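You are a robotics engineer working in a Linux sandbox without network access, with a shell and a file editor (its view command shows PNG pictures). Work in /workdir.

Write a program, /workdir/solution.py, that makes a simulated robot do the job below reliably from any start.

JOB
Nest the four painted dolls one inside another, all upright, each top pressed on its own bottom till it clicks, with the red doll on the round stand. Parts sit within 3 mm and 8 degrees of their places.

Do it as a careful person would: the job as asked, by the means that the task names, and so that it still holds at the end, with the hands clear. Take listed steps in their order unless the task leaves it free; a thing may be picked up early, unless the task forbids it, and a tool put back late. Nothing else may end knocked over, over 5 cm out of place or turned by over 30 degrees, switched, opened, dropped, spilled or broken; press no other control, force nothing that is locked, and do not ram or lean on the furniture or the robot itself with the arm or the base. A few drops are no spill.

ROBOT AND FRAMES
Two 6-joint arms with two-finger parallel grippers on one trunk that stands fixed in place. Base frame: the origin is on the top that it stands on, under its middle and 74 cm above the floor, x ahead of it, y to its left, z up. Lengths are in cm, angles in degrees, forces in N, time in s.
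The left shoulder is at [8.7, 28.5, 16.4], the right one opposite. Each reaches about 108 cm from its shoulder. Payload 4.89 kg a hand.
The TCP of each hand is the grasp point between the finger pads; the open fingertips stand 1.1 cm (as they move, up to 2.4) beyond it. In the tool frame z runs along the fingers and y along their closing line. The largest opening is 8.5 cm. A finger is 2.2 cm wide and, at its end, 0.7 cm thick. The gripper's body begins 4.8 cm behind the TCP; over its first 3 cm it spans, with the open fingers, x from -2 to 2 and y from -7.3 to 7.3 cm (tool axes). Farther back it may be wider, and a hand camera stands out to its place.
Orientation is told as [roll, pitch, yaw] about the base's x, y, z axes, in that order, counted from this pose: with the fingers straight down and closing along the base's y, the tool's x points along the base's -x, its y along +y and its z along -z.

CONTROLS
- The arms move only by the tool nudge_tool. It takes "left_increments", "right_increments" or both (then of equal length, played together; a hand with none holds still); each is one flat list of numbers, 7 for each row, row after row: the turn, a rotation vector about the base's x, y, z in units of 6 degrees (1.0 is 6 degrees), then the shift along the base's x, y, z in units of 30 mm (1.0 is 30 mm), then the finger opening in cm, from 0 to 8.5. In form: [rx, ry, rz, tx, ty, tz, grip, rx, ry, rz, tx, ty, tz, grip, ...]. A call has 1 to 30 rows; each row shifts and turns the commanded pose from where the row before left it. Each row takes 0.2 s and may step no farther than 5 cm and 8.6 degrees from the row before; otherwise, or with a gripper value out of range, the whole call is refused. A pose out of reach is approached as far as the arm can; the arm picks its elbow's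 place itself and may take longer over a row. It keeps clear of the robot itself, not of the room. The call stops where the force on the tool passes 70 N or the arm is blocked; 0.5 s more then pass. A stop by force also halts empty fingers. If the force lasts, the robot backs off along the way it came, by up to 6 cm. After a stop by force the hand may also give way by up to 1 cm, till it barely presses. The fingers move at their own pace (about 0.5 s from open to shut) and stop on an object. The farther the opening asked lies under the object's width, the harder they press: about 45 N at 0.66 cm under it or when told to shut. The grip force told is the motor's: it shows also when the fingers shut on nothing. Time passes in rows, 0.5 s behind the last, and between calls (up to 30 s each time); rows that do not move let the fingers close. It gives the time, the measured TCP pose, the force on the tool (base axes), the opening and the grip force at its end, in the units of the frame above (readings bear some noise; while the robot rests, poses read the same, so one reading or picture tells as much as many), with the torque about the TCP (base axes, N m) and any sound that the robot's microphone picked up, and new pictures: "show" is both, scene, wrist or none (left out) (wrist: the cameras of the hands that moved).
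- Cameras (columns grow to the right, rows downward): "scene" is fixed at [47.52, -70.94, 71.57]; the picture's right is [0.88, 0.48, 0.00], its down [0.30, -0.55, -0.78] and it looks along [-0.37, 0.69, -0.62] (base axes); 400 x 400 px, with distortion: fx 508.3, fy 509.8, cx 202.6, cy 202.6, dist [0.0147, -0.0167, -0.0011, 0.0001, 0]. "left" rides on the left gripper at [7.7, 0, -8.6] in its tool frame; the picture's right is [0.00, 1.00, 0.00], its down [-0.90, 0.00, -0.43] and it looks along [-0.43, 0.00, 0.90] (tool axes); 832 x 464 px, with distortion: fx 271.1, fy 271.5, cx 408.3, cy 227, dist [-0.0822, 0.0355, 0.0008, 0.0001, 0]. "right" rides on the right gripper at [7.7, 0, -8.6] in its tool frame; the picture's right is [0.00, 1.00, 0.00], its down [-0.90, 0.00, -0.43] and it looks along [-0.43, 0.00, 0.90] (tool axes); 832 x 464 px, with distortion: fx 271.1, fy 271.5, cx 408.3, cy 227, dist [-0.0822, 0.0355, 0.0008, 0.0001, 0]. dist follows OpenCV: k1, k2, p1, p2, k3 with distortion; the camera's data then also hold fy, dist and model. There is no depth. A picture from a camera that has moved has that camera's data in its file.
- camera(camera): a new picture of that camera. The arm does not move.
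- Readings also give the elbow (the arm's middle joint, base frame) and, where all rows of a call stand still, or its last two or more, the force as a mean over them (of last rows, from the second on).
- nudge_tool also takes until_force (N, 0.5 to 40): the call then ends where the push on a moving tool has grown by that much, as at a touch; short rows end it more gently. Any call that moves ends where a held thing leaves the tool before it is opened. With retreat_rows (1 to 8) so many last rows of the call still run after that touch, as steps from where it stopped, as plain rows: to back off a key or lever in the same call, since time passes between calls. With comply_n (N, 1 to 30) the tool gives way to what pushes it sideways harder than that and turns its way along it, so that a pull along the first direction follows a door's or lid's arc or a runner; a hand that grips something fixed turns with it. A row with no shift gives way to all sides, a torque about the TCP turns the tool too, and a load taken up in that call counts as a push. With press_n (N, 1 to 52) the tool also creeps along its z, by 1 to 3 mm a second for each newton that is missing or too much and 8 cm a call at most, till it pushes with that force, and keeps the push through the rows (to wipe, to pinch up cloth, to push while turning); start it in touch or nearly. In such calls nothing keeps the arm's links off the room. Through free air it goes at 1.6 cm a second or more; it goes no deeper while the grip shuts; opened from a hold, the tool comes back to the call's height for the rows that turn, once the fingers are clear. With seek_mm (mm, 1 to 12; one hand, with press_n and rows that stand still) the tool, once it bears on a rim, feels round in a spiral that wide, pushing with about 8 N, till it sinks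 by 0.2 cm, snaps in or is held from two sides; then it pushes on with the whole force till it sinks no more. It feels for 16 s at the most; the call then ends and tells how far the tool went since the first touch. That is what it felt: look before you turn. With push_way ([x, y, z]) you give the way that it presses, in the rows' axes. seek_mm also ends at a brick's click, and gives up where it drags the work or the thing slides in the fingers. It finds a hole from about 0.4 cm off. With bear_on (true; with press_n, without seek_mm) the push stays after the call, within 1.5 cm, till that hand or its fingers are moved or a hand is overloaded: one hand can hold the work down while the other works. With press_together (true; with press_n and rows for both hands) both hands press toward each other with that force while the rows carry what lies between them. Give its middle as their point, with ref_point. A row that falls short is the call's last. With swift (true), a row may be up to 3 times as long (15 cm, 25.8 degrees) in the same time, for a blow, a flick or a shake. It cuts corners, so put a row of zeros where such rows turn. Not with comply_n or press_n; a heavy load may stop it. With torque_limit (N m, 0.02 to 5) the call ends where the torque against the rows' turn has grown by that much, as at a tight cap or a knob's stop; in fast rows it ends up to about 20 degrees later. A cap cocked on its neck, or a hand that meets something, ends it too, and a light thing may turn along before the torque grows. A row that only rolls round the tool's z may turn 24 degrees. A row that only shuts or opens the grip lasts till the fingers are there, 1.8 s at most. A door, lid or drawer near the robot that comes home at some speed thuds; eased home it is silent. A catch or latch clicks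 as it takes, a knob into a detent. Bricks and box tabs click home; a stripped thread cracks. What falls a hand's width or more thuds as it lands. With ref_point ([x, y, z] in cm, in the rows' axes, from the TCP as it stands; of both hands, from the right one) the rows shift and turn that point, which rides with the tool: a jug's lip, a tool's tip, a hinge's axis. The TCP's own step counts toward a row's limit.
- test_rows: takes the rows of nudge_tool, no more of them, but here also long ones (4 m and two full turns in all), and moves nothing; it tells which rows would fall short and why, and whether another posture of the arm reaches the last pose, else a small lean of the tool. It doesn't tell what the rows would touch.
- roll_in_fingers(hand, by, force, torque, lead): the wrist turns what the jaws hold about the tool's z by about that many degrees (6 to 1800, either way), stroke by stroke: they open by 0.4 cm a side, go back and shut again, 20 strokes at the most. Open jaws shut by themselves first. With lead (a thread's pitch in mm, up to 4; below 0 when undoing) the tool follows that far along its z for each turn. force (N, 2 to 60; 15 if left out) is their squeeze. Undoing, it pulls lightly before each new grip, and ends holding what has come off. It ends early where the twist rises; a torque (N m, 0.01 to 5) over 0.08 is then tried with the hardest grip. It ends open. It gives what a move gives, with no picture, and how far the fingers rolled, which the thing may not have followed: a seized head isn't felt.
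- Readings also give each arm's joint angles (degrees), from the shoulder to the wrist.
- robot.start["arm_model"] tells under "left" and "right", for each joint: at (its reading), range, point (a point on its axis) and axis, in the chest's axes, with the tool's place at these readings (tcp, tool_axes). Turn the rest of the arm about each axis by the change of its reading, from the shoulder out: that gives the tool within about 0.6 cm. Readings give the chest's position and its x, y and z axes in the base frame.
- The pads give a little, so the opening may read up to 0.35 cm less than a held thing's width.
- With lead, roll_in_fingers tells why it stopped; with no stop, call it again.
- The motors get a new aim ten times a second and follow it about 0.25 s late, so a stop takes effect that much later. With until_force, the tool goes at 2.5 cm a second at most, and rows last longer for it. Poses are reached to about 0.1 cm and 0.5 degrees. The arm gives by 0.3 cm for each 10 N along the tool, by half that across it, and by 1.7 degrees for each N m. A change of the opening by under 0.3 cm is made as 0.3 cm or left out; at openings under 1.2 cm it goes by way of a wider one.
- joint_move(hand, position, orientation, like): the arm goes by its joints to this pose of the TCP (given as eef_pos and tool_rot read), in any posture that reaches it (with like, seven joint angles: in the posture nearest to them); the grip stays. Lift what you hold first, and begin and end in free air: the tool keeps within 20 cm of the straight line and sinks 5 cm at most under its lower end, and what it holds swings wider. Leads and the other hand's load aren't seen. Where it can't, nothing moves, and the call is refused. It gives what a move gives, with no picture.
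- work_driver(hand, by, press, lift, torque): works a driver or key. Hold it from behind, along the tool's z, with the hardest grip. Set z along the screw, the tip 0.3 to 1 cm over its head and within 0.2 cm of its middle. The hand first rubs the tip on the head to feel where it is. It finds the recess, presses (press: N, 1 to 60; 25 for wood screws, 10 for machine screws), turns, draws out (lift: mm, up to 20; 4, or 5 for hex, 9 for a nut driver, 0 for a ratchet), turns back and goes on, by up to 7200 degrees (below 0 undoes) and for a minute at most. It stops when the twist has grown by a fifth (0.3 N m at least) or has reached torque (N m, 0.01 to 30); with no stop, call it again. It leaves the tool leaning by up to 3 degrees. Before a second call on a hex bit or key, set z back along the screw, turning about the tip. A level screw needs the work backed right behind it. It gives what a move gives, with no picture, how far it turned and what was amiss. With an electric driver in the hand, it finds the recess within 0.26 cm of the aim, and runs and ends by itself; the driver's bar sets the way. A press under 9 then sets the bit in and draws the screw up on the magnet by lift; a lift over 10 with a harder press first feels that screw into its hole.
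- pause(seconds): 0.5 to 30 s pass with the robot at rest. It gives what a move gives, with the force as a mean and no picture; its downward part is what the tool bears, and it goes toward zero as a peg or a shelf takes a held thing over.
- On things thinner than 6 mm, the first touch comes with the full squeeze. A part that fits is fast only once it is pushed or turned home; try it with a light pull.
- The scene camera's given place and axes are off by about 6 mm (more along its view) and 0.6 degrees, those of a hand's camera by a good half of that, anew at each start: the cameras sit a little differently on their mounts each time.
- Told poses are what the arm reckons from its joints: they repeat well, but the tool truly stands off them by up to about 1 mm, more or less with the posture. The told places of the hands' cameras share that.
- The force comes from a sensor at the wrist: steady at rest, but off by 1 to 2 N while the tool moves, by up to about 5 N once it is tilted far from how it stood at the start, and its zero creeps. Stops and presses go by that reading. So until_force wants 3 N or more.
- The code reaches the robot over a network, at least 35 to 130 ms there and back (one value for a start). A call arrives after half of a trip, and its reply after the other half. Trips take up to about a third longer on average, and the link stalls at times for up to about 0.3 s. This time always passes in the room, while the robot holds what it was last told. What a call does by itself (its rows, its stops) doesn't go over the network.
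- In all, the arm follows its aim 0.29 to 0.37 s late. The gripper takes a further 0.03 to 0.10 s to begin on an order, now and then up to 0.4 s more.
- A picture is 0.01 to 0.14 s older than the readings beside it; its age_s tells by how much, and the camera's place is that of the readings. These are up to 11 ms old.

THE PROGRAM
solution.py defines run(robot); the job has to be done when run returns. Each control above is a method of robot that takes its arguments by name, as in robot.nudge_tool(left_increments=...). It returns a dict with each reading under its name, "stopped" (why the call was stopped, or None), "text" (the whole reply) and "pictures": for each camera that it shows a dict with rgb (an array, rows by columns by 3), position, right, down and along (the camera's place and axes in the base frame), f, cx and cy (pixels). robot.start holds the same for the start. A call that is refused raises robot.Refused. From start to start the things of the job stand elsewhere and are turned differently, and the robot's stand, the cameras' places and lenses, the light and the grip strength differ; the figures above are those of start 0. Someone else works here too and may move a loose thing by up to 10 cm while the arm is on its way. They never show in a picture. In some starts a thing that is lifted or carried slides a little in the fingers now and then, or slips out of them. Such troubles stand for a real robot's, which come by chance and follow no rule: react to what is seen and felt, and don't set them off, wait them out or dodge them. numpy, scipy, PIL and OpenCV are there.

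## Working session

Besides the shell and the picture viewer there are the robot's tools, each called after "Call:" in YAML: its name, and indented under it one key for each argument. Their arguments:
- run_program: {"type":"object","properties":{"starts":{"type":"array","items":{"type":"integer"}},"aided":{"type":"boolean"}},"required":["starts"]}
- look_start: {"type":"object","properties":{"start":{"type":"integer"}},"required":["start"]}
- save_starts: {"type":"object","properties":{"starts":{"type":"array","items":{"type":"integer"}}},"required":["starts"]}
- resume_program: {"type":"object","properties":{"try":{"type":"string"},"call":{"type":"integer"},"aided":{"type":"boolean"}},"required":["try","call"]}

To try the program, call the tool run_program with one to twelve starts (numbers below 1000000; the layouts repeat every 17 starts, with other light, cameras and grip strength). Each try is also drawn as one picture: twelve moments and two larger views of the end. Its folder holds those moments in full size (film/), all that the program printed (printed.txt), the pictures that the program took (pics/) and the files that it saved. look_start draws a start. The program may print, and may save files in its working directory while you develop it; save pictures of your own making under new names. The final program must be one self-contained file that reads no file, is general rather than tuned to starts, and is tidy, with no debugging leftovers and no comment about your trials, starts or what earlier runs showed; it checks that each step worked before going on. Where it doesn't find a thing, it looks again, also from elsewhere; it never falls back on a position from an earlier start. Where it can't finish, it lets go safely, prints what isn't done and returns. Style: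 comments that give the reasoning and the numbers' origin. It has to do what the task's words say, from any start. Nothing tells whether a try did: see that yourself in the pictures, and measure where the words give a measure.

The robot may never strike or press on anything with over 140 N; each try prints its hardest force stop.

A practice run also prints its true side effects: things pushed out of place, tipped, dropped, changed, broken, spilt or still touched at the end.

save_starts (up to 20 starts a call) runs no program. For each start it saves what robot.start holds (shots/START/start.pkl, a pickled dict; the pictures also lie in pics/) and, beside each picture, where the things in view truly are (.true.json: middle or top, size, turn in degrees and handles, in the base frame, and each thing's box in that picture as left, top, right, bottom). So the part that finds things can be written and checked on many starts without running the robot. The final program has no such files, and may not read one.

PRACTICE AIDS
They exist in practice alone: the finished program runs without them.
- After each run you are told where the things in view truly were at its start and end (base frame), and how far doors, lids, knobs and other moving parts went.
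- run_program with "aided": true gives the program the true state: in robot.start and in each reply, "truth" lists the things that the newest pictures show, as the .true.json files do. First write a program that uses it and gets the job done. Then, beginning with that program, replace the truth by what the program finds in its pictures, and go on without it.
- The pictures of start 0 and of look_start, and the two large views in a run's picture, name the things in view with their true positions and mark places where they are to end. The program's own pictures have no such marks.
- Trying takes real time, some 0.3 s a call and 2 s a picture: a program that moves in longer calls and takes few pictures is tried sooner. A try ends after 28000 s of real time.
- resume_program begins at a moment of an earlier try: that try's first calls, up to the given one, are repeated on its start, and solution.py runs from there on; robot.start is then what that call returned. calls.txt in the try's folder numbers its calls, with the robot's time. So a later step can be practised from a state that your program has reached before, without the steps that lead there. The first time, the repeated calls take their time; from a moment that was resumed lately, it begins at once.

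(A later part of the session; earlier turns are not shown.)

View /workdir/pics/v1.png

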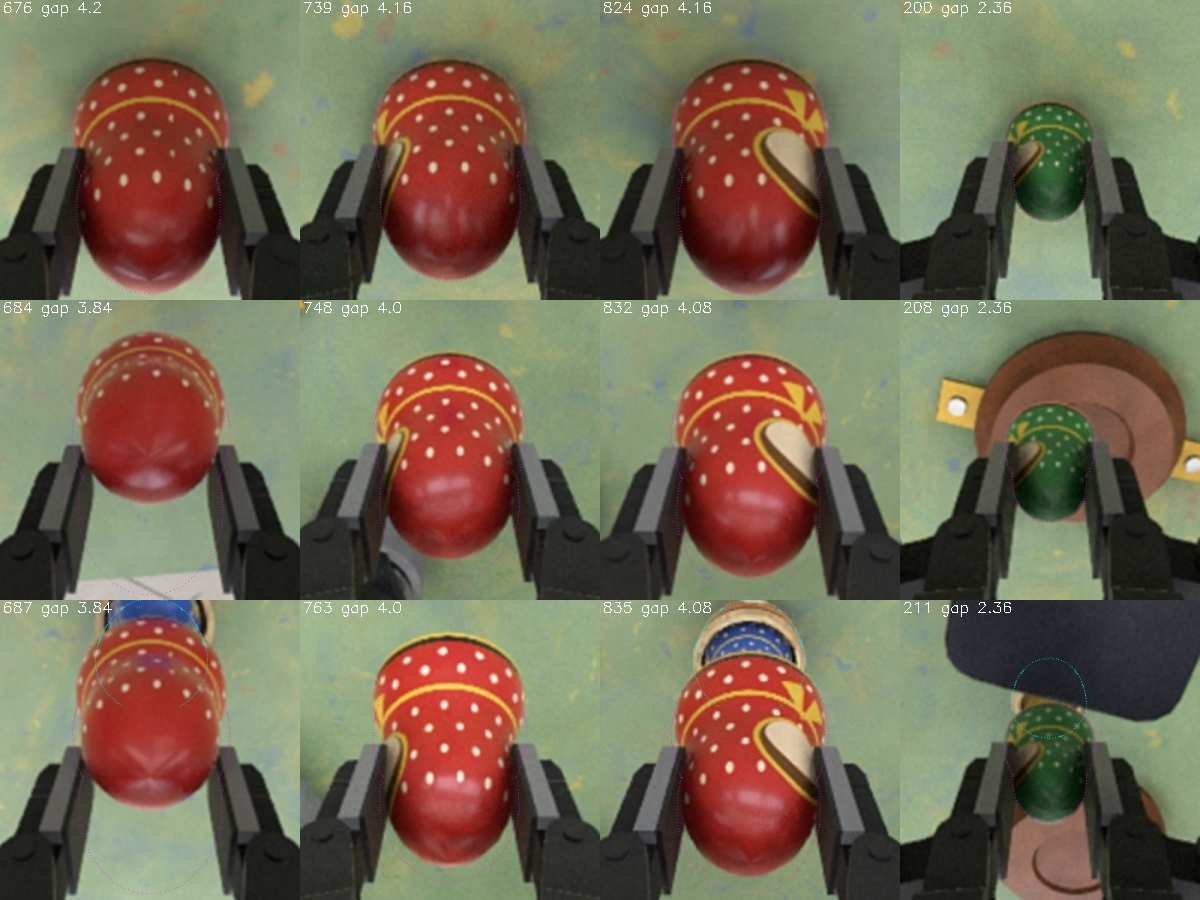

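```bash
cd /workdir/dev; wc -l p1_vision.py p2_arm.py p3_job.py debug.py; cat p1_vision.py
```

```text
  672 p1_vision.py
  318 p2_arm.py
  584 p3_job.py
   76 debug.py
 1650 total
"""Nest four painted dolls and leave them on the round stand.

The dolls are closed from the inside out: a doll sticks out of the next
bottom and can be held by its head, while fingers would not fit between two
bottoms. Every part is a turned shape of known outline. It is found by its
colours and then measured by fitting that outline to the edges in a hand
camera's picture. A loop picks the next step from what was last seen, so a
part that was moved or dropped is simply looked for and handled again.

Lengths are in cm, angles in degrees, forces in N, all in the base frame.
"""
import copy
import itertools
from contextlib import suppress

import cv2
import numpy as np
from scipy.optimize import least_squares
from scipy.spatial.transform import Rotation

UP = np.array([0.0, 0.0, 1.0])


def unit(vectors):
    return vectors / np.linalg.norm(vectors, axis=-1, keepdims=True)


def level_distance(a, b):
    return float(np.hypot(a[0] - b[0], a[1] - b[1]))


def heading(vector):
    return float(np.degrees(np.arctan2(vector[1], vector[0])))


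def direction(tilt, headings):
    """Unit vectors at this angle from the vertical, toward these headings."""
    tilt, turn = np.radians(tilt), np.radians(headings)
    return np.stack([np.sin(tilt) * np.cos(turn), np.sin(tilt) * np.sin(turn),
                     np.cos(tilt) + 0 * turn], axis=-1)


def angle_between(a, b):
    return float(np.degrees(np.arccos(np.clip(np.dot(a, b), -1, 1))))


def frames_about(axes):
    """Right-handed frames (as columns) whose third axis is the given one."""
    helper = np.where(np.abs(axes[..., :1]) < 0.8, [1.0, 0, 0], [0, 1.0, 0])
    second = unit(np.cross(axes, helper))
    return np.stack([np.cross(second, axes), second, axes], axis=-1)


# --------------------------------------------------------------------------
# The parts
# --------------------------------------------------------------------------

# What a pixel can show. Grey stands for shadows, the floor and the like,
# black for the robot's fingers.
GREY, TABLE, YELLOW, GREEN, BLUE, RED, WOOD, HOLLOW, BROWN, BLACK = range(10)

# Measures of the parts, taken from side views of them. All four dolls share
# one outline, given as (radius / greatest radius, height / full height).
DOLL_SIZES = {YELLOW: ("yellow", 1.03, 4.0), GREEN: ("green", 1.64, 6.6),
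              BLUE: ("blue", 2.27, 9.2), RED: ("red", 2.90, 11.8)}
INNER = {GREEN: YELLOW, BLUE: GREEN, RED: BLUE}
DOLL_OUTLINE = np.array([
    (0.66, 0.00), (0.80, 0.06), (0.91, 0.14), (0.97, 0.23), (0.99, 0.32),
    (0.99, 0.42), (0.97, 0.49), (0.90, 0.56), (0.77, 0.63), (0.70, 0.69),
    (0.70, 0.77), (0.66, 0.84), (0.555, 0.90), (0.40, 0.95), (0.20, 0.985)])
SEAM = 0.42          # top meets bottom at this share of the height
LIP_HEIGHT = 0.5     # the bare cone above the seam, on which the top sits
LIP_TAPER = 0.28     # it narrows by this much, which guides the top home
WALL = 0.44          # greatest radius less the radius of the mouth
FLOOR = 0.4          # thickness of a bottom's floor, found by touch
STAND_OUTLINE = [(5.36, 0.0), (5.36, 0.73), (4.38, 1.92)]
STAND_SEAT = 1.6     # height of the recess's floor, found by touch


class Grip:
    """Where a part is held: the height of its widest ring there, the width
    of that ring, and how far the fingertips go past it."""

    def __init__(self, height, width, depth):
        self.height, self.width, self.depth = height, width, depth


class Shape:
    """A turned part, with its origin in the middle of its lower face.

    coats gives the colour of each stretch of the outline, the two end faces
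    included. grips tells where it is held when it stands and when it lies,
    and lying at what tilt it comes to rest on its side. mouth is the
    (radius, height) of a bottom's opening; what stands out above it is
    loose, and so is left out of the contour. seat is the height at which
    the next part comes to rest."""

    def __init__(self, name, paint, outline, coats, grips=(), lying=90, mouth=None, seat=0.0):
        self.name, self.paint = name, paint
        self.grips, self.lying, self.mouth, self.seat = grips, lying, mouth, seat
        self.coats = sorted(set(coats))
        outline = np.asarray(outline, float)
        self.radius, self.height = outline.max(axis=0)
        self.profile = np.vstack([(0, 0), outline, (0, self.height)])
        step = np.diff(self.profile, axis=0)
        self.lengths = np.linalg.norm(step, axis=1)
        self.slopes = unit(np.column_stack([step[:, 1], -step[:, 0]]))
        self._scatter_spots(np.asarray(coats))

    def _scatter_spots(self, coats, count=360):
        """Spots of equal area all over the skin, on a golden-angle spiral."""
        radii = self.profile[:, 0]
        areas = np.pi * self.lengths * (radii[:-1] + radii[1:])
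        share = (np.arange(count) + 0.5) / count * areas.sum()
        stretch = np.searchsorted(np.cumsum(areas), share)
        part = 1 - (np.cumsum(areas)[stretch] - share) / areas[stretch]
        r0, r1 = radii[stretch], radii[stretch + 1]
        radius = np.sqrt(r0 ** 2 + part * (r1 ** 2 - r0 ** 2))
        along = stretch + part * (r0 + r1) / (r0 + radius)
        turn = np.arange(count) * np.pi * (3 - np.sqrt(5))
        self.spots = self.points(along, turn)
        self.spot_normals = self._swing(self.slopes[stretch], turn)
        self.spot_coats = coats[stretch]
        self.spot_area = areas.sum() / count

    @staticmethod
    def _swing(flat, turn):
        return np.column_stack([flat[:, 0] * np.cos(turn),
                                flat[:, 0] * np.sin(turn), flat[:, 1]])

    def points(self, along, turn):
        """Points of the skin; along counts the profile's corners."""
        corners = np.arange(len(self.profile))
        flat = [np.interp(along, corners, c) for c in self.profile.T]
        return self._swing(np.column_stack(flat), turn)

    def depth_below_origin(self, axes):
        """How far the lowest point lies under the origin, for these axes."""
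        upright = np.asarray(axes)[..., 2:]
        radii, heights = self.profile.T
        lean = np.sqrt(np.maximum(0, 1 - upright ** 2))
        return (radii * lean - heights * upright).max(axis=-1)

    def encloses(self, points, margin=0.0):
        x, y, z = np.moveaxis(points, -1, 0)
        radii, heights = self.profile[1:-1].T
        return ((np.hypot(x, y) < np.interp(z, heights, radii) - margin)
                & (z > margin) & (z < self.height - margin))

    def distance(self, points):
        """From points to the skin; below zero inside."""
        flat = np.stack([np.hypot(points[..., 0], points[..., 1]), points[..., 2]], axis=-1)
        offsets, steps = flat[..., None, :] - self.profile[:-1], np.diff(self.profile, axis=0)
        share = np.clip((offsets * steps).sum(axis=-1) / self.lengths ** 2, 0, 1)
        gap = np.linalg.norm(offsets - share[..., None] * steps, axis=-1).min(axis=-1)
        return np.where(self.encloses(points), -gap, gap)

    def hides(self, eye, points):
        """Which sight lines to these points pass well through the shape."""
        rays = unit(points - eye)
        nearest = rays @ (UP * self.height / 2 - eye)
        reach = np.hypot(self.radius, self.height / 2)
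        steps = nearest[:, None] + np.linspace(-reach, reach, 48)
        return self.encloses(eye + steps[..., None] * rays[:, None], 0.03).any(axis=1)

    def contour(self, eye, spacing=0.12):
        """The outline as the eye sees it: points, their outward directions,
        and which of them belong to the mouth rather than to the skin.

        A sight line grazes each conical stretch along two straight lines;
        arcs of the corner rings join them."""
        bearing, span = np.arctan2(eye[1], eye[0]), np.hypot(eye[0], eye[1])
        offset = (self.slopes * (self.profile[:-1] - (0, eye[2]))).sum(axis=1)
        cosine = offset / np.maximum(self.slopes[:, 0] * span, 1e-9)
        graze = np.arccos(np.clip(cosine, -1, 1))
        marks = []
        for i, length in enumerate(self.lengths):
            sweep = graze[i] - graze[i - 1] if i else 0
            count = int(round(sweep * self.profile[i, 0] / spacing))
            marks += [(i, graze[i] - sweep * (k + 0.5) / count)
                      for k in range(count)]
            count = int(round(length / spacing)) if abs(cosine[i]) < 1 else 0
            marks += [(i + (k + 0.5) / count, graze[i]) for k in range(count)]
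        along, turn = np.array(marks).T
        along, turn = np.tile(along, 2), bearing + np.concatenate([turn, -turn])
        points = self.points(along, turn)
        top = self.mouth[1] if self.mouth else self.height
        outward = points - UP * top / 2
        skin = len(points)
        if self.mouth and eye[2] > top + 1:
            ring = np.arange(0, 2 * np.pi, spacing / self.mouth[0])
            rim = self._swing(np.tile(self.mouth, (len(ring), 1)), ring)
            points, turn = np.vstack([points, rim]), np.concatenate([turn, ring])
            outward = np.vstack([outward, rim * (1, 1, 0)])
        tangent = np.column_stack([-np.sin(turn), np.cos(turn), 0 * turn])
        normals = unit(np.cross(tangent, points - eye))
        normals *= np.sign((normals * outward).sum(axis=1))[:, None]
        keep = (points[:, 2] < top + 1e-6) & ~self.hides(eye, points)
        return points[keep], normals[keep], (np.arange(len(points)) >= skin)[keep]


def doll_outline(paint):
    return np.vstack([DOLL_OUTLINE, (0.04, 1.0)]) * DOLL_SIZES[paint][1:]


def head_grip(paint, cut=0.0):
    """The head is widest at 0.76 of the height. The fingertips end in the
    neck, where the shoulders back them up under a push."""
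    _, radius, height = DOLL_SIZES[paint]
    return Grip(0.76 * height - cut, 1.43 * radius, 0.105 * height)


def belly_grip(paint, level):
    """The belly is all but a cylinder from 0.3 to 0.45 of the height."""
    _, radius, height = DOLL_SIZES[paint]
    return Grip(level * height, 2 * radius, max(0.08 * height, 0.5))


def whole_doll(paint):
    outline = doll_outline(paint)
    coats = [WOOD if paint in INNER else paint] + [paint] * len(outline)
    return Shape(f"{DOLL_SIZES[paint][0]} doll", paint, outline, coats,
                 (head_grip(paint), belly_grip(paint, 0.44)), lying=93)


def doll_top(paint):
    """On its side a top rests on its shoulder and its head."""
    name, _, height = DOLL_SIZES[paint]
    outline = doll_outline(paint) - (0, SEAM * height)
    outline = outline[outline[:, 1] > -0.01]
    return Shape(f"{name} top", paint, outline, [HOLLOW] + [paint] * len(outline),
                 [head_grip(paint, SEAM * height)] * 2, lying=103)


def doll_bottom(paint, inner=None):
    """A bottom, empty or with the inner doll standing in it."""
    name, radius, height = DOLL_SIZES[paint]
    outline = doll_outline(paint)
    outline = outline[outline[:, 1] < SEAM * height + 0.01]
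    rim = SEAM * height + LIP_HEIGHT
    mouth = (radius - WALL, rim)
    coats = [WOOD] + [paint] * (len(outline) - 1) + [WOOD, WOOD, HOLLOW]
    outline = np.vstack([outline, (radius - LIP_TAPER, rim), mouth])
    if inner:
        doll = doll_outline(inner) + (0, FLOOR)
        upper = doll[doll[:, 1] > rim + 0.05]
        waist = np.interp(rim, doll[:, 1], doll[:, 0])
        outline = np.vstack([outline, (waist, rim + 0.01), upper])
        coats[-1:] = [inner] * (len(upper) + 2)
    return Shape(f"{name} bottom" + (" with a doll in it" if inner else ""),
                 paint, outline, coats, [belly_grip(paint, 0.37)] * 2,
                 90 if inner else 85, mouth, SEAM * height if inner else FLOOR)


DOLL = {paint: whole_doll(paint) for paint in DOLL_SIZES}
TOP = {paint: doll_top(paint) for paint in INNER}
BOTTOM = {paint: doll_bottom(paint) for paint in INNER}
FILLED = {paint: doll_bottom(paint, inner) for paint, inner in INNER.items()}
STAND = Shape("stand", BROWN, STAND_OUTLINE, [BROWN] * 4, seat=STAND_SEAT)
BARE = Shape("bare table", TABLE, [(4.0, 0.0), (4.0, 0.01)], [TABLE] * 3)


class Body:
    """A shape somewhere: its origin and the direction of its axis."""

    def __init__(self, shape, origin, axis=UP):
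        self.shape = shape
        self.origin, self.axis = np.array(origin, float), np.array(axis, float)

    @property
    def middle(self):
        return self.origin + self.axis * self.shape.height / 2

    @property
    def tilt(self):
        return angle_between(self.axis, UP)

    @property
    def lies(self):
        return 45 < self.tilt < 135

    @property
    def grip(self):
        return self.shape.grips[self.lies]

    @property
    def lowest(self):
        return self.origin[2] - self.shape.depth_below_origin(self.axis)

    @property
    def highest(self):
        return self.origin[2] + self.shape.depth_below_origin(-self.axis)

    def to_own(self, points):
        return (points - self.origin) @ frames_about(self.axis)

    def from_own(self, points):
        return self.origin + points @ frames_about(self.axis).T

    def moved(self, turn, shift):
        return Body(self.shape, turn @ self.origin + shift, turn @ self.axis)

    def shifted(self, shift):
        return Body(self.shape, self.origin + shift, self.axis)

    def distance(self, points):
        return self.shape.distance(self.to_own(points))


# --------------------------------------------------------------------------
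# Pictures
# --------------------------------------------------------------------------

def _evidence_table():
    """How much a pixel's colour (column) speaks for a coat (row)."""
    table = np.full((10, 10), -0.4)     # things in front
    table[:, [GREY, BLACK]], table[:, TABLE] = 0.0, -1.0
    table[YELLOW:RED + 1, WOOD] = -0.2  # faces and flowers
    table[YELLOW:RED + 1, YELLOW:RED + 1] = -1.0
    table[GREEN:RED + 1, YELLOW] = 0.0  # each doll has yellow trimmings
    table[RED, BROWN] = table[BROWN, HOLLOW] = table[HOLLOW, BROWN] = 0.0
    table[WOOD, HOLLOW] = 0.0           # a lip in the shade
    np.fill_diagonal(table, 1.0)
    return table


EVIDENCE = _evidence_table()


class View:
    """A picture with its camera. mount corrects the camera's told place by
    a shift (cm) and a turn (radians) in its own axes."""

    def __init__(self, picture, mount=np.zeros(6)):
        self.picture = picture
        self.rgb = picture["rgb"].astype(np.float32)
        self.remount(mount)
        smooth = cv2.GaussianBlur(self.rgb, (0, 0), 0.7) + 4
        self.table_colour = self._table_colour(smooth)
        self.colours = self._classify(smooth / self.table_colour)

    def remount(self, mount):
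        told = np.array([self.picture[k] for k in ("right", "down", "along")])
        self.axes = Rotation.from_rotvec(mount[3:]).as_matrix() @ told
        self.eye = np.array(self.picture["position"]) + mount[:3] @ told

    def project(self, points):
        """Pixels of points; what is behind the lens lands far outside."""
< truncated lines 355-375 >
...rays * (height - self.eye[2]) / drop

    def shows(self, pixels, border=0):
        size = np.array(self.rgb.shape[1::-1]) - 1
        return ((pixels >= border) & (pixels <= size - border)).all(axis=-1)

    def colours_at(self, pixels):
        inside = self.shows(pixels)
        u, v = np.moveaxis(np.rint(pixels * inside[..., None]).astype(int), -1, 0)
        return np.where(inside, self.colours[v, u], GREY)

    def _table_colour(self, smooth):
        """The commonest colour between the arms' feet. Dividing by it takes
        out the light's and the camera's tint and brightness."""
        v, u = np.mgrid[0:smooth.shape[0]:6, 0:smooth.shape[1]:6].reshape(2, -1)
        x, y, _ = self.on_level(np.column_stack([u, v]), 0).T
        between = (x > -10) & (x < 58) & (np.abs(y) < 42)
        colours = smooth[v, u][between if between.sum() > 200 else ...]
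        light = colours.sum(axis=1)
        colours = colours[light > 0.5 * np.percentile(light, 85)]
        tints = np.log(colours[:, [0, 2]] / colours[:, [1]])
        trials = tints[::max(1, len(tints) // 100)]
        near = np.linalg.norm(tints - trials[:, None], axis=2) < 0.08
        return np.median(colours[near[near.sum(axis=1).argmax()]], axis=0)

    @staticmethod
    def _classify(ratio):
        """The bounds lie in the gaps between the clusters that the coats
        form in log(red / green) and log(blue / green), with the table at 0."""
        red = np.log(ratio[..., 0] / ratio[..., 1])
        blue = np.log(ratio[..., 2] / ratio[..., 1])
        light = ratio.mean(axis=2)
        warm = (red > 0.19) & (blue > -0.42) & (blue < 0.3 * red + 0.05)
        rules = [
            (RED, (red > 0.72) & (blue > -0.55)),
            (YELLOW, (blue < np.where(light > 0.85, -0.28, -0.45))
             & (red > 0.12) & (red < 0.22 - 0.2 * blue)),    # not the stand's brass
            (GREEN, (red < -0.16) & (blue < 0.0)),
            (BLUE, (red < 0.03) & (red + blue > 0.33)),    # not the arms' pale caps
            (TABLE, (np.hypot(red, 0.7 * blue) < 0.13) & (light > 0.7)),
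            (BROWN, warm & (red > 0.42)),
            (WOOD, warm & (light > 0.68) & (blue > -0.15)),
            (HOLLOW, warm & (light <= 0.68)),
            (BLACK, light < 0.35)]
        return np.select([rule for _, rule in rules],
                         [colour for colour, _ in rules], GREY).astype(np.uint8)

    def blobs(self, colours, height, least_area):
        """The middles of patches of these colours, put at a given height.
        What the picture's border cuts off could be anything."""
        mask = np.isin(self.colours, colours).astype(np.uint8)
        mask = cv2.morphologyEx(mask, cv2.MORPH_CLOSE, np.ones((3, 3)))
        _, _, stats, middles = cv2.connectedComponentsWithStats(mask)
        if len(middles) < 2:
            return np.empty((0, 3))
        places = self.on_level(middles[1:], height)
        scale = (places - self.eye) @ self.axes[2] / self.picture["f"]
        corners, sizes, areas = stats[1:, :2], stats[1:, 2:4], stats[1:, 4]
        whole = self.shows(corners, 2) & self.shows(corners + sizes, 2)
        return places[whole & (areas >= 10) & (areas * scale ** 2 > least_area)]

    def cover(self, bodies, border):
        """A mask of what the bodies cover, with a border (pixels)."""
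        mask = np.zeros(self.colours.shape, np.uint8)
        for body in bodies:
            pixels = self.project(body.from_own(body.shape.spots))
            pixels = pixels[self.shows(pixels, -100)].astype(np.int32)
            if len(pixels) > 2:
                hull = cv2.convexHull(pixels)
                cv2.fillConvexPoly(mask, hull, 1)
                cv2.polylines(mask, [hull], True, 1, 2 * border + 1)
        return mask > 0

    def without(self, body):
        """This view with a body in the foreground blacked out."""
        view = copy.copy(self)
        view.colours = np.where(self.cover([body], 1), BLACK, self.colours)
        return view

    def edges(self, body, reach, others=()):
        """Edges within reach (pixels) of the body's contour: the contour's
        points in the body's frame, the edges' pixels and their normals, and
        how many points were tried. None is tried next to other bodies."""
        own, normals, mouth = body.shape.contour(body.to_own(self.eye))
        pixels = self.project(body.from_own(own))
        across = unit(self.project(body.from_own(own + 0.02 * normals)) - pixels)
        tried = self.shows(pixels, reach + 3)
        u, v = np.rint(pixels * tried[:, None]).astype(int).T
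        tried &= ~self.cover(others, reach + 1)[v, u]
        steps = np.arange(-reach - 1.25, reach + 1.3, 0.25)
        lines = pixels[:, None] + steps[:, None] * across[:, None]
        aside = (across[:, ::-1] * (1, -1))[:, None]
        seen = sum(cv2.remap(self.rgb, (lines + k * aside).astype(np.float32),
                             None, cv2.INTER_LINEAR) for k in (-1, 0, 1)) / 3
        # The fingers are far darker than the table, and hide what they touch.
        tried &= mouth | (seen[:, -1].sum(axis=1) > 0.35 * self.table_colour.sum())
        # A lens blurs in linear light, so the picture's gamma is undone.
        seen = (seen / self.table_colour) ** 2.2
        # Shadows only darken the table, so along the skin tint counts for
        # more than brightness, and the outermost clear edge is taken.
        seen -= 0.7 * seen.mean(axis=2, keepdims=True) * ~mouth[:, None, None]
        slope = np.linalg.norm(seen[:, 6:] - seen[:, :-6], axis=2)
        before, here, after = slope[:, :-4], slope[:, 2:-2], slope[:, 4:]
        least = np.where(mouth, 0.9, 0.35) * here.max(axis=1)
        peaks = ((here >= slope[:, 1:-3]) & (here > slope[:, 3:-1])
                 & (here > np.maximum(least, 0.05)[:, None]))
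        best = np.arange(len(own)), peaks.shape[1] - 1 - peaks[:, ::-1].argmax(axis=1)
        bend = np.minimum(before[best] - 2 * here[best] + after[best], -1e-6)
        offset = steps[5:-5][best[1]] + np.clip(
            0.25 * (before[best] - after[best]) / bend, -0.25, 0.25)
        found = tried & peaks.any(axis=1)
        edges = pixels + offset[:, None] * across
        return own[found], edges[found], across[found], int(tried.sum())


# --------------------------------------------------------------------------
# Finding and measuring
# --------------------------------------------------------------------------

LEAST_MATCH = 0.2    # a part in plain view scores 0.4 to 0.9
# The work lies between and ahead of the arms' feet; the painter's things
# stand farther out to the sides.
WORK_MIDDLE, WORK_REACH = np.array([30, 0]), np.array([50, 58])


def match(shape, origins, axes, views):
    """For each pose, how well the pictures' colours agree with the shape:
    near 1 for a full match, 0 if hidden, -1 on the bare table. The shape's
    own colours just outside its contour count against it, since they show
    that the thing is larger."""
    frames = frames_about(axes).transpose(0, 2, 1)
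    points = origins[:, None] + shape.spots @ frames
    normals = shape.spot_normals @ frames
    agreed, area = 0.0, 20.0     # a few pixels alone shall not convince
    for view in views:
        sight = view.eye - points
        depth = np.maximum(-sight @ view.axes[2], 1.0)
        pixels = view.project(points)
        weight = (np.maximum(0, (normals * sight).sum(axis=2)) / depth ** 3
                  * shape.spot_area * view.picture["f"] ** 2 * view.shows(pixels))
        colours = view.colours_at(pixels)
        weight *= np.where(colours == BLACK, 0.2, 1.0)
        evidence = EVIDENCE[shape.spot_coats, colours]
        outside = view.colours_at(view.project(halo(shape, origins, axes, view.eye)))
        excess = np.isin(outside, shape.coats).mean(axis=1, keepdims=True)
        agreed = agreed + (weight * (evidence - 0.8 * excess)).sum(axis=1)
        area = area + weight.sum(axis=1)
    return agreed / area


def halo(shape, origins, axes, eye, gap=0.3):
    """For each pose, points all round the shape as the eye sees it, a gap
    outside it. Each is the shape's farthest point in one direction."""
    sight = unit(origins + axes * shape.height / 2 - eye)
    turns = np.linspace(0, 2 * np.pi, 20, endpoint=False)
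    ways = (np.column_stack([np.cos(turns), np.sin(turns), 0 * turns])
            @ frames_about(sight).transpose(0, 2, 1))
    # Tipped back by the angle that the shape fills, they touch it as the
    # sight lines do.
    size = np.hypot(shape.radius, shape.height / 2) / np.linalg.norm(
        origins + axes * shape.height / 2 - eye, axis=1)
    ways = unit(ways - 0.7 * (size[:, None] * sight)[:, None])
    axial = (ways * axes[:, None]).sum(axis=2, keepdims=True)
    radial = ways - axial * axes[:, None]
    spread = np.linalg.norm(radial, axis=2, keepdims=True) + 1e-9
    radii, heights = shape.profile.T
    best = (spread * radii + axial * heights).argmax(axis=2)[..., None]
    return (origins[:, None] + heights[best] * axes[:, None]
            + radii[best] * radial / spread + gap * ways)


def agreement(body, views):
    return float(match(body.shape, body.origin[None], body.axis[None], views)[0])


def settle(body, views, shift):
    """The best matching pose near the body's, by a narrowing random search
    over its place and heading, and its score."""
    shape, rng = body.shape, np.random.default_rng(0)
    middle, turn = body.middle, heading(body.axis)
    for narrowing in 0.68 ** np.arange(7 if body.lies else 5):
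        noise = rng.normal(size=(40, 3)) * narrowing
        noise[0] = 0
        middles, turns = middle + noise * (shift, shift, 0), turn + 15 * noise[:, 2]
        axes = direction(body.tilt, turns)
        origins = middles - axes * shape.height / 2
        scores = match(shape, origins, axes, views)
        best = np.argsort(-scores)[:4]
        middle, turn = middles[best].mean(axis=0), turns[best].mean()
    return Body(shape, origins[best[0]], axes[best[0]]), float(scores[best[0]])


def misfit(view, body, own, edges, across):
    return ((view.project(body.from_own(own)) - edges) * across).sum(axis=1)


def measure(body, view, others=(), spread=(0.5, 0.5, 0, 10)):
    """The body fitted to the edges, and the share of its contour that lies
    on one. spread tells how unsure its x, y, z and heading are."""
    def posed(values):
        change = values * spread
        axis = direction(body.tilt, heading(body.axis) + change[3])
        return Body(body.shape, body.middle + change[:3] - axis * body.shape.height / 2, axis)

    values = np.zeros(4)
    for reach in (4, 3, 2):
        *trace, tried = view.edges(posed(values), reach, others)
        if len(trace[0]) < 12:
            return body, 0.0
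        values = least_squares(
            lambda v: np.concatenate([misfit(view, posed(v), *trace), v]),
            values, loss="cauchy", f_scale=reach / 4, max_nfev=12).x
    # A pixel, or in close views the 0.06 cm to which the outline is known.
    allowed = max(1, 0.06 * view.picture["f"] / np.linalg.norm(body.middle - view.eye))
    return posed(values), (np.abs(misfit(view, posed(values), *trace)) < allowed).sum() / tried


def ground(place, stand):
    """The height of what a thing at this place rests on."""
    off = level_distance(place, stand.origin) if stand else np.inf
    top_radius, top = STAND_OUTLINE[-1]
    return STAND_SEAT if off < 0.8 else top if off < top_radius else 0.0


def candidates(shape, views, stand=None, fallen=False):
    """(score, body) for each place where the shape may be. With fallen it
    may also lie, or as a bottom stand on its mouth."""
    colours = shape.coats if shape.mouth else [shape.paint]
    places = []
    for view in views:
        for place in view.blobs(colours, 0.6 * shape.height, 0.5 * shape.radius ** 2):
            if (np.all(np.abs(place[:2] - WORK_MIDDLE) < WORK_REACH)
                    and all(level_distance(place, p) > 1 for p in places)):
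                places.append(place)
    stances = [UP[None]]
    if fallen:
        stances.append(direction(shape.lying, np.arange(0, 360, 30)))
        if shape in BOTTOM.values():
            stances.append(-UP[None])
    found = []
    for place, axes in itertools.product(places, stances):
        origins = place - axes * shape.height / 2
        origins[:, 2] = shape.depth_below_origin(axes) + ground(place, stand)
        scores = match(shape, origins, axes, views)
        for i in np.argsort(-scores)[:3]:
            if scores[i] > -0.45:
                body, score = settle(Body(shape, origins[i], axes[i]), views, 0.9)
                rise = ground(body.middle, stand) - body.lowest
                if abs(rise) > 0.1:
                    body, score = settle(body.shifted(UP * rise), views, 0.4)
                found.append((score, body))
    return found


def overlap(a, b):
    """Whether two bodies claim the same place."""
    return min(a.distance(b.middle) - 0.6 * b.shape.radius,
               b.distance(a.middle) - 0.6 * a.shape.radius) < 0


def assign(entries, taken=()):
    """{shape: (score, body)}: the best set of matches that leave each other
    room. Each is tried first in turn, as a top and a bottom look alike."""
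    entries = sorted((entry for entry in entries if entry[0] > LEAST_MATCH
                      and not any(overlap(entry[1], body) for body in taken)),
                     key=lambda entry: -entry[0])

    def chosen(first):
        found = {}
        for score, body in [first] + entries:
            if body.shape not in found and not any(
                    overlap(body, other) for _, other in found.values()):
                found[body.shape] = score, body
        return found

    return max(map(chosen, entries), default={},
               key=lambda found: sum(score for score, _ in found.values()))


def calibrate(views, stand):
    """The camera's mount and the stand, from views of it from all sides.
    Also gives the typical misfit in pixels."""
    # The mount is off by about 0.4 cm and 0.35 degrees, says its maker.
    spread = np.array([0.4] * 3 + [np.radians(0.35)] * 3 + [1.0] * 2)

    def solution(values):
        change = values * spread
        for view in views:
            view.remount(change[:6])
        return change[:6], Body(STAND, stand.origin + (*change[6:], 0))

    def misfits(values):
        body = solution(values)[1]
        return np.concatenate([misfit(view, body, *trace[:3])
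                               for view, trace in zip(views, traces)] + [values])

    values = np.zeros(8)
    guesses = [settle(stand, [view], 0.6)[0] for view in views]
    for reach in (9, 5, 3, 2):
        traces = [view.edges(body, reach) for view, body in zip(views, guesses)]
        values = least_squares(misfits, values, loss="cauchy",
                               f_scale=reach / 4, max_nfev=20).x
        guesses = [solution(values)[1]] * len(views)
    return *solution(values), float(np.median(np.abs(misfits(values))))
```

```bash
cd /workdir/dev; cat p2_arm.py
```

```text
# --------------------------------------------------------------------------
# The arms
# --------------------------------------------------------------------------

SIDES = {"left": 1, "right": -1}
FINGERS_DOWN = np.diag([-1.0, 1.0, -1.0])   # the tool's axes at angles 0, 0, 0
WIDEST = 8.5         # opening of the fingers
PAD = 1.1            # half the width of a finger
PLAY = 1.5           # the fingers pass a part opened this much wider than it
CAMERA_REACH = 7.7   # the camera stands this far out along the tool's x
ARM_OFFSET = 13.3    # the tool runs this far beside the plane of its arm
HUB = np.array([36.0, 0.0, 24.0])   # open air that both arms reach at any yaw
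FAST, LADEN, SLOW = 4.5, 2.0, 0.3   # cm a row; a row may be 5 cm and lasts 0.2 s
TURN_STEP = 7.5      # degrees a row; 8.6 are allowed
TOUCH = 4.0          # the force sensor is off by up to 2 N in motion


class Mishap(Exception):
    """Something did not go as foreseen, so the table must be looked over."""


def unwrap(angle, near):
    return (angle - near + 180) % 360 - 180 + near


def fingertip(opening):
    """How far the fingertips stand beyond the TCP. They swing on links 5.7 cm
    long, from 2.4 cm when shut to 1.1 cm when open."""
    return np.sqrt(5.7 ** 2 - (opening / 2 - 0.63) ** 2) - 3.3


def hand_spheres(opening):
    """Spheres (x, y, z, radius) that fill the hand, in the tool's axes."""
    tip, half = fingertip(opening), opening / 2
    finger = [(half + 0.35, tip - 0.45, 0.45), (half + 0.45, tip - 1.4, 0.55),
              (half + 0.65, tip - 2.5, 0.7), (half + 1.1, tip - 3.7, 1.0),
              (half + 2.0, tip - 5.2, 1.2), (5.2 + 0.11 * opening, -6.5, 1.3)]
    fingers = [(x, side * y, z, radius) for y, z, radius in finger
               for side in (-1, 1) for x in (-0.7, 0.7)]
    palm = [(0, y, -6.8, 2.0) for y in (-3, 0, 3)]
    trunk = [(0, 0, z, 4.0) for z in (-11, -15, -19)] + [(0, 0, -24.2, 5.5)]
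    camera = [(8.2, 0, -10, 3.0), (4.5, 0, -12, 2.5)]
    return np.array(fingers + palm + trunk + camera)


class Pose:
    """The TCP's position and the tool's roll, pitch and yaw. The yaw is not
    wrapped, since the wrist cannot turn on for ever."""

    def __init__(self, position, angles):
        self.position = np.array(position, float)
        self.angles = np.array(angles, float)
        self.axes = (Rotation.from_euler("xyz", self.angles, degrees=True).as_matrix()
                     @ FINGERS_DOWN)

    def shifted(self, shift):
        return Pose(self.position + shift, self.angles)

    def at_height(self, height):
        return Pose((*self.position[:2], height), self.angles)

    def toward(self, goal, share):
        return Pose(self.position + share * (goal.position - self.position),
                    self.angles + share * (goal.angles - self.angles))

    def steps_to(self, goal, step, turn):
        count = int(np.ceil(max(np.linalg.norm(goal.position - self.position) / step,
                                np.linalg.norm(goal.angles - self.angles) / turn, 1)))
        return [self.toward(goal, (i + 1) / count) for i in range(count)]

    def to_tool(self, body):
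        return body.moved(self.axes.T, -self.position @ self.axes)

    def to_base(self, body):
        return body.moved(self.axes, self.position)


def sample_path(path, step, turn):
    return [pose for a, b in zip(path, path[1:]) for pose in a.steps_to(b, step, turn)]


def gripping(body, pitch, yaw):
    """The pose in which the fingers hold the body's grip ring."""
    grip = body.grip
    across, _, along = Pose((0, 0, 0), (0, pitch, yaw)).axes.T
    # Whatever the angle, the pads must end short of the shoulders.
    depth = grip.depth * max(abs(along @ body.axis), 0.7)
    slant = across @ body.axis
    aside = slant * abs(slant) * max(0, PAD - grip.depth)
    tips = body.origin + body.axis * grip.height + along * depth + across * aside
    # A leaning pad moves up along its end until its lower corner is clear.
    lack = body.lowest + 0.3 + PAD * abs(across[2]) - tips[2]
    if lack > 0 and pitch:
        tips += across * lack / across[2]
    return Pose(tips - along * fingertip(grip.width), (0, pitch, yaw))


def placing(load, goal, pitch, yaw):
    """The pose near this pitch and yaw that brings the load, a body in the
    tool's frame, to where the body goal is."""
    axes = Pose((0, 0, 0), (0, pitch, yaw)).axes
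    axes = Rotation.align_vectors([goal.axis], [axes @ load.axis])[0].as_matrix() @ axes
    angles = Rotation.from_matrix(axes @ FINGERS_DOWN).as_euler("xyz", degrees=True)
    return Pose(goal.origin - axes @ load.origin, (*angles[:2], unwrap(angles[2], yaw)))


class Arm:
    """One arm with its hand and camera. load is what it holds, as a body in
    the tool's frame, and width how wide that is between the pads."""

    def __init__(self, robot, name):
        self.robot, self.name, self.side = robot, name, SIDES[name]
        self.foot = np.array(robot.start["arm_model"][name]["point"][0], float)
        self.mount = np.zeros(6)
        self.opening, self.load, self.width, self.clicked = WIDEST, None, 0.0, False
        self.pose = Pose((0, 0, 0), (0, 0, 0))
        self._read(robot.start)

    def _read(self, reply):
        roll, pitch, yaw = reply[f"{self.name}_tool_rot"]
        self.pose = Pose(reply[f"{self.name}_eef_pos"],
                         (roll, pitch, unwrap(yaw, self.pose.angles[2])))
        self.gap = reply[f"{self.name}_opening"]
        self.lift = reply[f"{self.name}_force"][2]
        self.clicked |= any(sound in str(reply.get("heard")) for sound in ("snap", "click"))
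        if self.load and ("left the tool" in str(reply["stopped"]) or self.gap < self.width - 0.55):
            shape, self.load = self.load.shape, None
            raise Mishap(f"the {shape.name} slipped out of the fingers")

    @property
    def held(self):
        return self.pose.to_base(self.load)

    # Geometry

    def bearing(self, place):
        """The way that the arm points when its wrist is over this place."""
        span = max(level_distance(place, self.foot), ARM_OFFSET)
        return (heading(np.asarray(place) - self.foot)
                + self.side * np.degrees(np.arcsin(ARM_OFFSET / span)))

    @property
    def parking(self):
        """High up and swung out to its own side by 80 degrees, which also
        turns the shoulder out of the other arm's way."""
        turn = Rotation.from_euler("z", self.side * 80, degrees=True)
        return Pose(self.foot + turn.apply([38, -self.side * ARM_OFFSET, 36]),
                    (0, 0, self.side * 80))

    def clearances(self, poses, obstacles, opening, load):
        """The least gap to each obstacle over these poses, followed by the
        hand's gap to the table, and by that gap with the load counted in."""
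        own = hand_spheres(opening)
        count = len(own)
        if load:
            skin = load.from_own(load.shape.spots[::6])
            own = np.vstack([own, np.column_stack([skin, np.zeros(len(skin))])])
        axes = np.array([pose.axes for pose in poses])
        places = np.array([pose.position for pose in poses])
        # The first wrist joint lies 10 cm from the last, 24.2 cm up the
        # tool, and swings down when the fingers point away from the foot.
        wrist = places - 24.2 * axes[:, :, 2]
        turn = np.radians([self.bearing(place) for place in wrist])
        normal = np.column_stack([-np.sin(turn), np.cos(turn), 0 * turn])
        joint = wrist + 10 * unit(np.cross(normal, axes[:, :, 2]))
        joints = np.stack([joint + normal * self.side * k for k in (0, 7, ARM_OFFSET)], 1)
        points = np.concatenate(
            [joints, places[:, None] + own[:, :3] @ axes.transpose(0, 2, 1)], axis=1)
        radii = np.concatenate([[6.0] * 3, own[:, 3]])
        heights = points[..., 2] - radii
        return np.array([(body.distance(points) - radii).min() for body in obstacles]
                        + [heights[:, :3 + count].min(), heights.min()])

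    # Plain moves

    def _rows(self, poses):
        rows = []
        for a, b in zip([self.pose] + poses, poses):
            turn = Rotation.from_matrix(b.axes @ a.axes.T).as_rotvec(degrees=True)
            rows.append([*turn / 6, *(b.position - a.position) / 3, self.opening])
        return np.array(rows)

    def _play(self, rows, **options):
        """Plays rows, 30 a call, and tells why they were stopped, if so."""
        for first in range(0, len(rows), 30):
            flat = np.ravel(rows[first:first + 30]).tolist()
            try:
                reply = self.robot.nudge_tool(**{f"{self.name}_increments": flat}, **options)
            except self.robot.Refused as refusal:
                raise Mishap(f"a move of the {self.name} arm was refused") from refusal
            self._read(reply)
            if reply["stopped"]:
                return reply["stopped"]
        return None

    def reaches(self, path):
        """Whether the arm can follow the path, as the robot reckons it."""
        corners = [self.pose]
        for pose in path:
            if len(corners[-1].steps_to(pose, 0.4, 2)) > 1:
                corners.append(pose)
        rows = self._rows(sample_path(corners + path[-1:], 100, 60))
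        try:
            reply = self.robot.test_rows(**{f"{self.name}_increments": rows.ravel().tolist()})
        except self.robot.Refused:
            return False
        return not any("short" in key for key in reply)

    def move(self, goal, step=None):
        """A straight move that has to get there."""
        for _ in range(2):
            poses = self.pose.steps_to(goal, step or (LADEN if self.load else FAST), TURN_STEP)
            stopped = self._play(self._rows(poses))
            if stopped:
                raise Mishap(f"the {self.name} arm was stopped: {stopped}")
            self.pose = Pose(self.pose.position, (
                *self.pose.angles[:2], unwrap(self.pose.angles[2], goal.angles[2])))
            if np.linalg.norm(self.pose.position - goal.position) < 0.5:
                return
        raise Mishap(f"the {self.name} arm fell short")

    def trim(self, goal):
        """Takes out the millimetre by which a move may miss."""
        for _ in range(3):
            if level_distance(self.pose.position, goal.position) > 0.05:
                self.move(goal)

    def feel(self, goal, step=LADEN):
        """A slow move that ends at a touch; tells whether it touched."""
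        rows = self._rows(self.pose.steps_to(goal, step, TURN_STEP))
        return bool(self._play(rows, until_force=TOUCH))

    def nudge(self, shift):
        """One short row from the commanded pose, whatever the arm has given."""
        self._play([[0, 0, 0, *np.asarray(shift) / 3, self.opening]])

    def rise(self, height):
        self.move(self.pose.shifted(UP * height))

    def set_fingers(self, opening):
        self.opening = float(np.clip(opening, 0, WIDEST))
        self._play([[0] * 6 + [self.opening]])

    def wait(self, seconds):
        self._read(self.robot.pause(seconds=seconds))

    def look(self):
        self.wait(0.5)      # the arm rings for a moment after a move
        return View(self.robot.camera(camera=self.name)["pictures"][self.name], self.mount)

    # Routes

    def within_turn(self, place, angles):
        """A pose at this place, with the yaw cut to what the wrist allows."""
        bearing = self.bearing(place)
        return Pose(place, (*angles[:2], np.clip(angles[2], bearing - 130, bearing + 130)))

    def lowest_path(self, corners, floor, obstacles, opening, load):
        """A path from the first pose to the last that passes the corners on
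        the lowest level, from floor up, that keeps 2 cm from the obstacles
        (or as much as its two ends do). None if there is no such level."""
        start, goal = corners[0], corners[-1]
        needed = np.minimum(self.clearances([start, goal], obstacles, opening, load) - 0.1, 2.0)
        for height in floor + np.arange(0, 26, 2):
            path = [start] + [pose.at_height(height) for pose in corners] + [goal]
            if (self.clearances(sample_path(path, 2.0, 15), obstacles, opening, load)
                    > needed).all():
                return path
        return None

    def way_from_hub(self, goal, obstacles, opening, load):
        hub = self.within_turn(HUB, goal.angles)
        return (self.lowest_path([hub, goal], goal.position[2], obstacles, opening, load)
                or [hub, goal.at_height(HUB[2]), goal])

    def way_to_hub(self, obstacles):
        return self.way_from_hub(self.pose, obstacles, self.gap, self.load)[-2::-1]

    def can_work(self, path, obstacles, opening, load=None):
        """Whether the arm gets from the hub through this path, with 0.8 cm of
        play at its top and its end for later corrections."""
        entry = self.way_from_hub(path[0], obstacles, opening, load)
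        top = path[-1].at_height(max(pose.position[2] for pose in entry[-2:] + path))
        play = [pose.shifted(0.8 * np.array(way)) for pose in (path[-1], top)
                for way in ((1, 1, 0), (1, -1, -0.5), (-1, -1, 0), (-1, 1, 0.5))]
        return self.reaches(self.way_to_hub(obstacles) + entry + path[1:] + play)

    def follow(self, path):
        for pose in path:
            if pose is path[-1] or len(self.pose.steps_to(pose, 0.4, 2)) > 1:
                self.move(pose)

    def travel(self, goal, obstacles):
        """Goes to the goal on a short way that keeps clear of the obstacles.
        A load is carried round them rather than high over them."""
        start = self.pose
        floor = (min if self.load else max)(start.position[2], goal.position[2])
        middle = start.toward(goal, 0.5)
        aside = unit(np.cross(goal.position - start.position + 1e-6, UP))
        detours = [[self.within_turn(place, middle.angles)]
                   for place in (middle.position + aside * k for k in (-8, 8, -16, 16))
                   if level_distance(place, HUB) < 16]
        paths = [self.lowest_path([start, *detour, goal], floor, obstacles, self.gap, self.load)
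                 for detour in [[]] + detours]

        def effort(path):
            corners = np.array([pose.position for pose in path])
            return np.linalg.norm(np.diff(corners, axis=0), axis=1).sum() + 3 * corners[1, 2]

        paths = sorted(filter(None, paths), key=effort)
        paths.append(self.way_to_hub(obstacles)
                     + self.way_from_hub(goal, obstacles, self.gap, self.load))
        for path in paths:
            if self.reaches(path):
                return self.follow(path)
        raise Mishap(f"the {self.name} arm finds no way")
```

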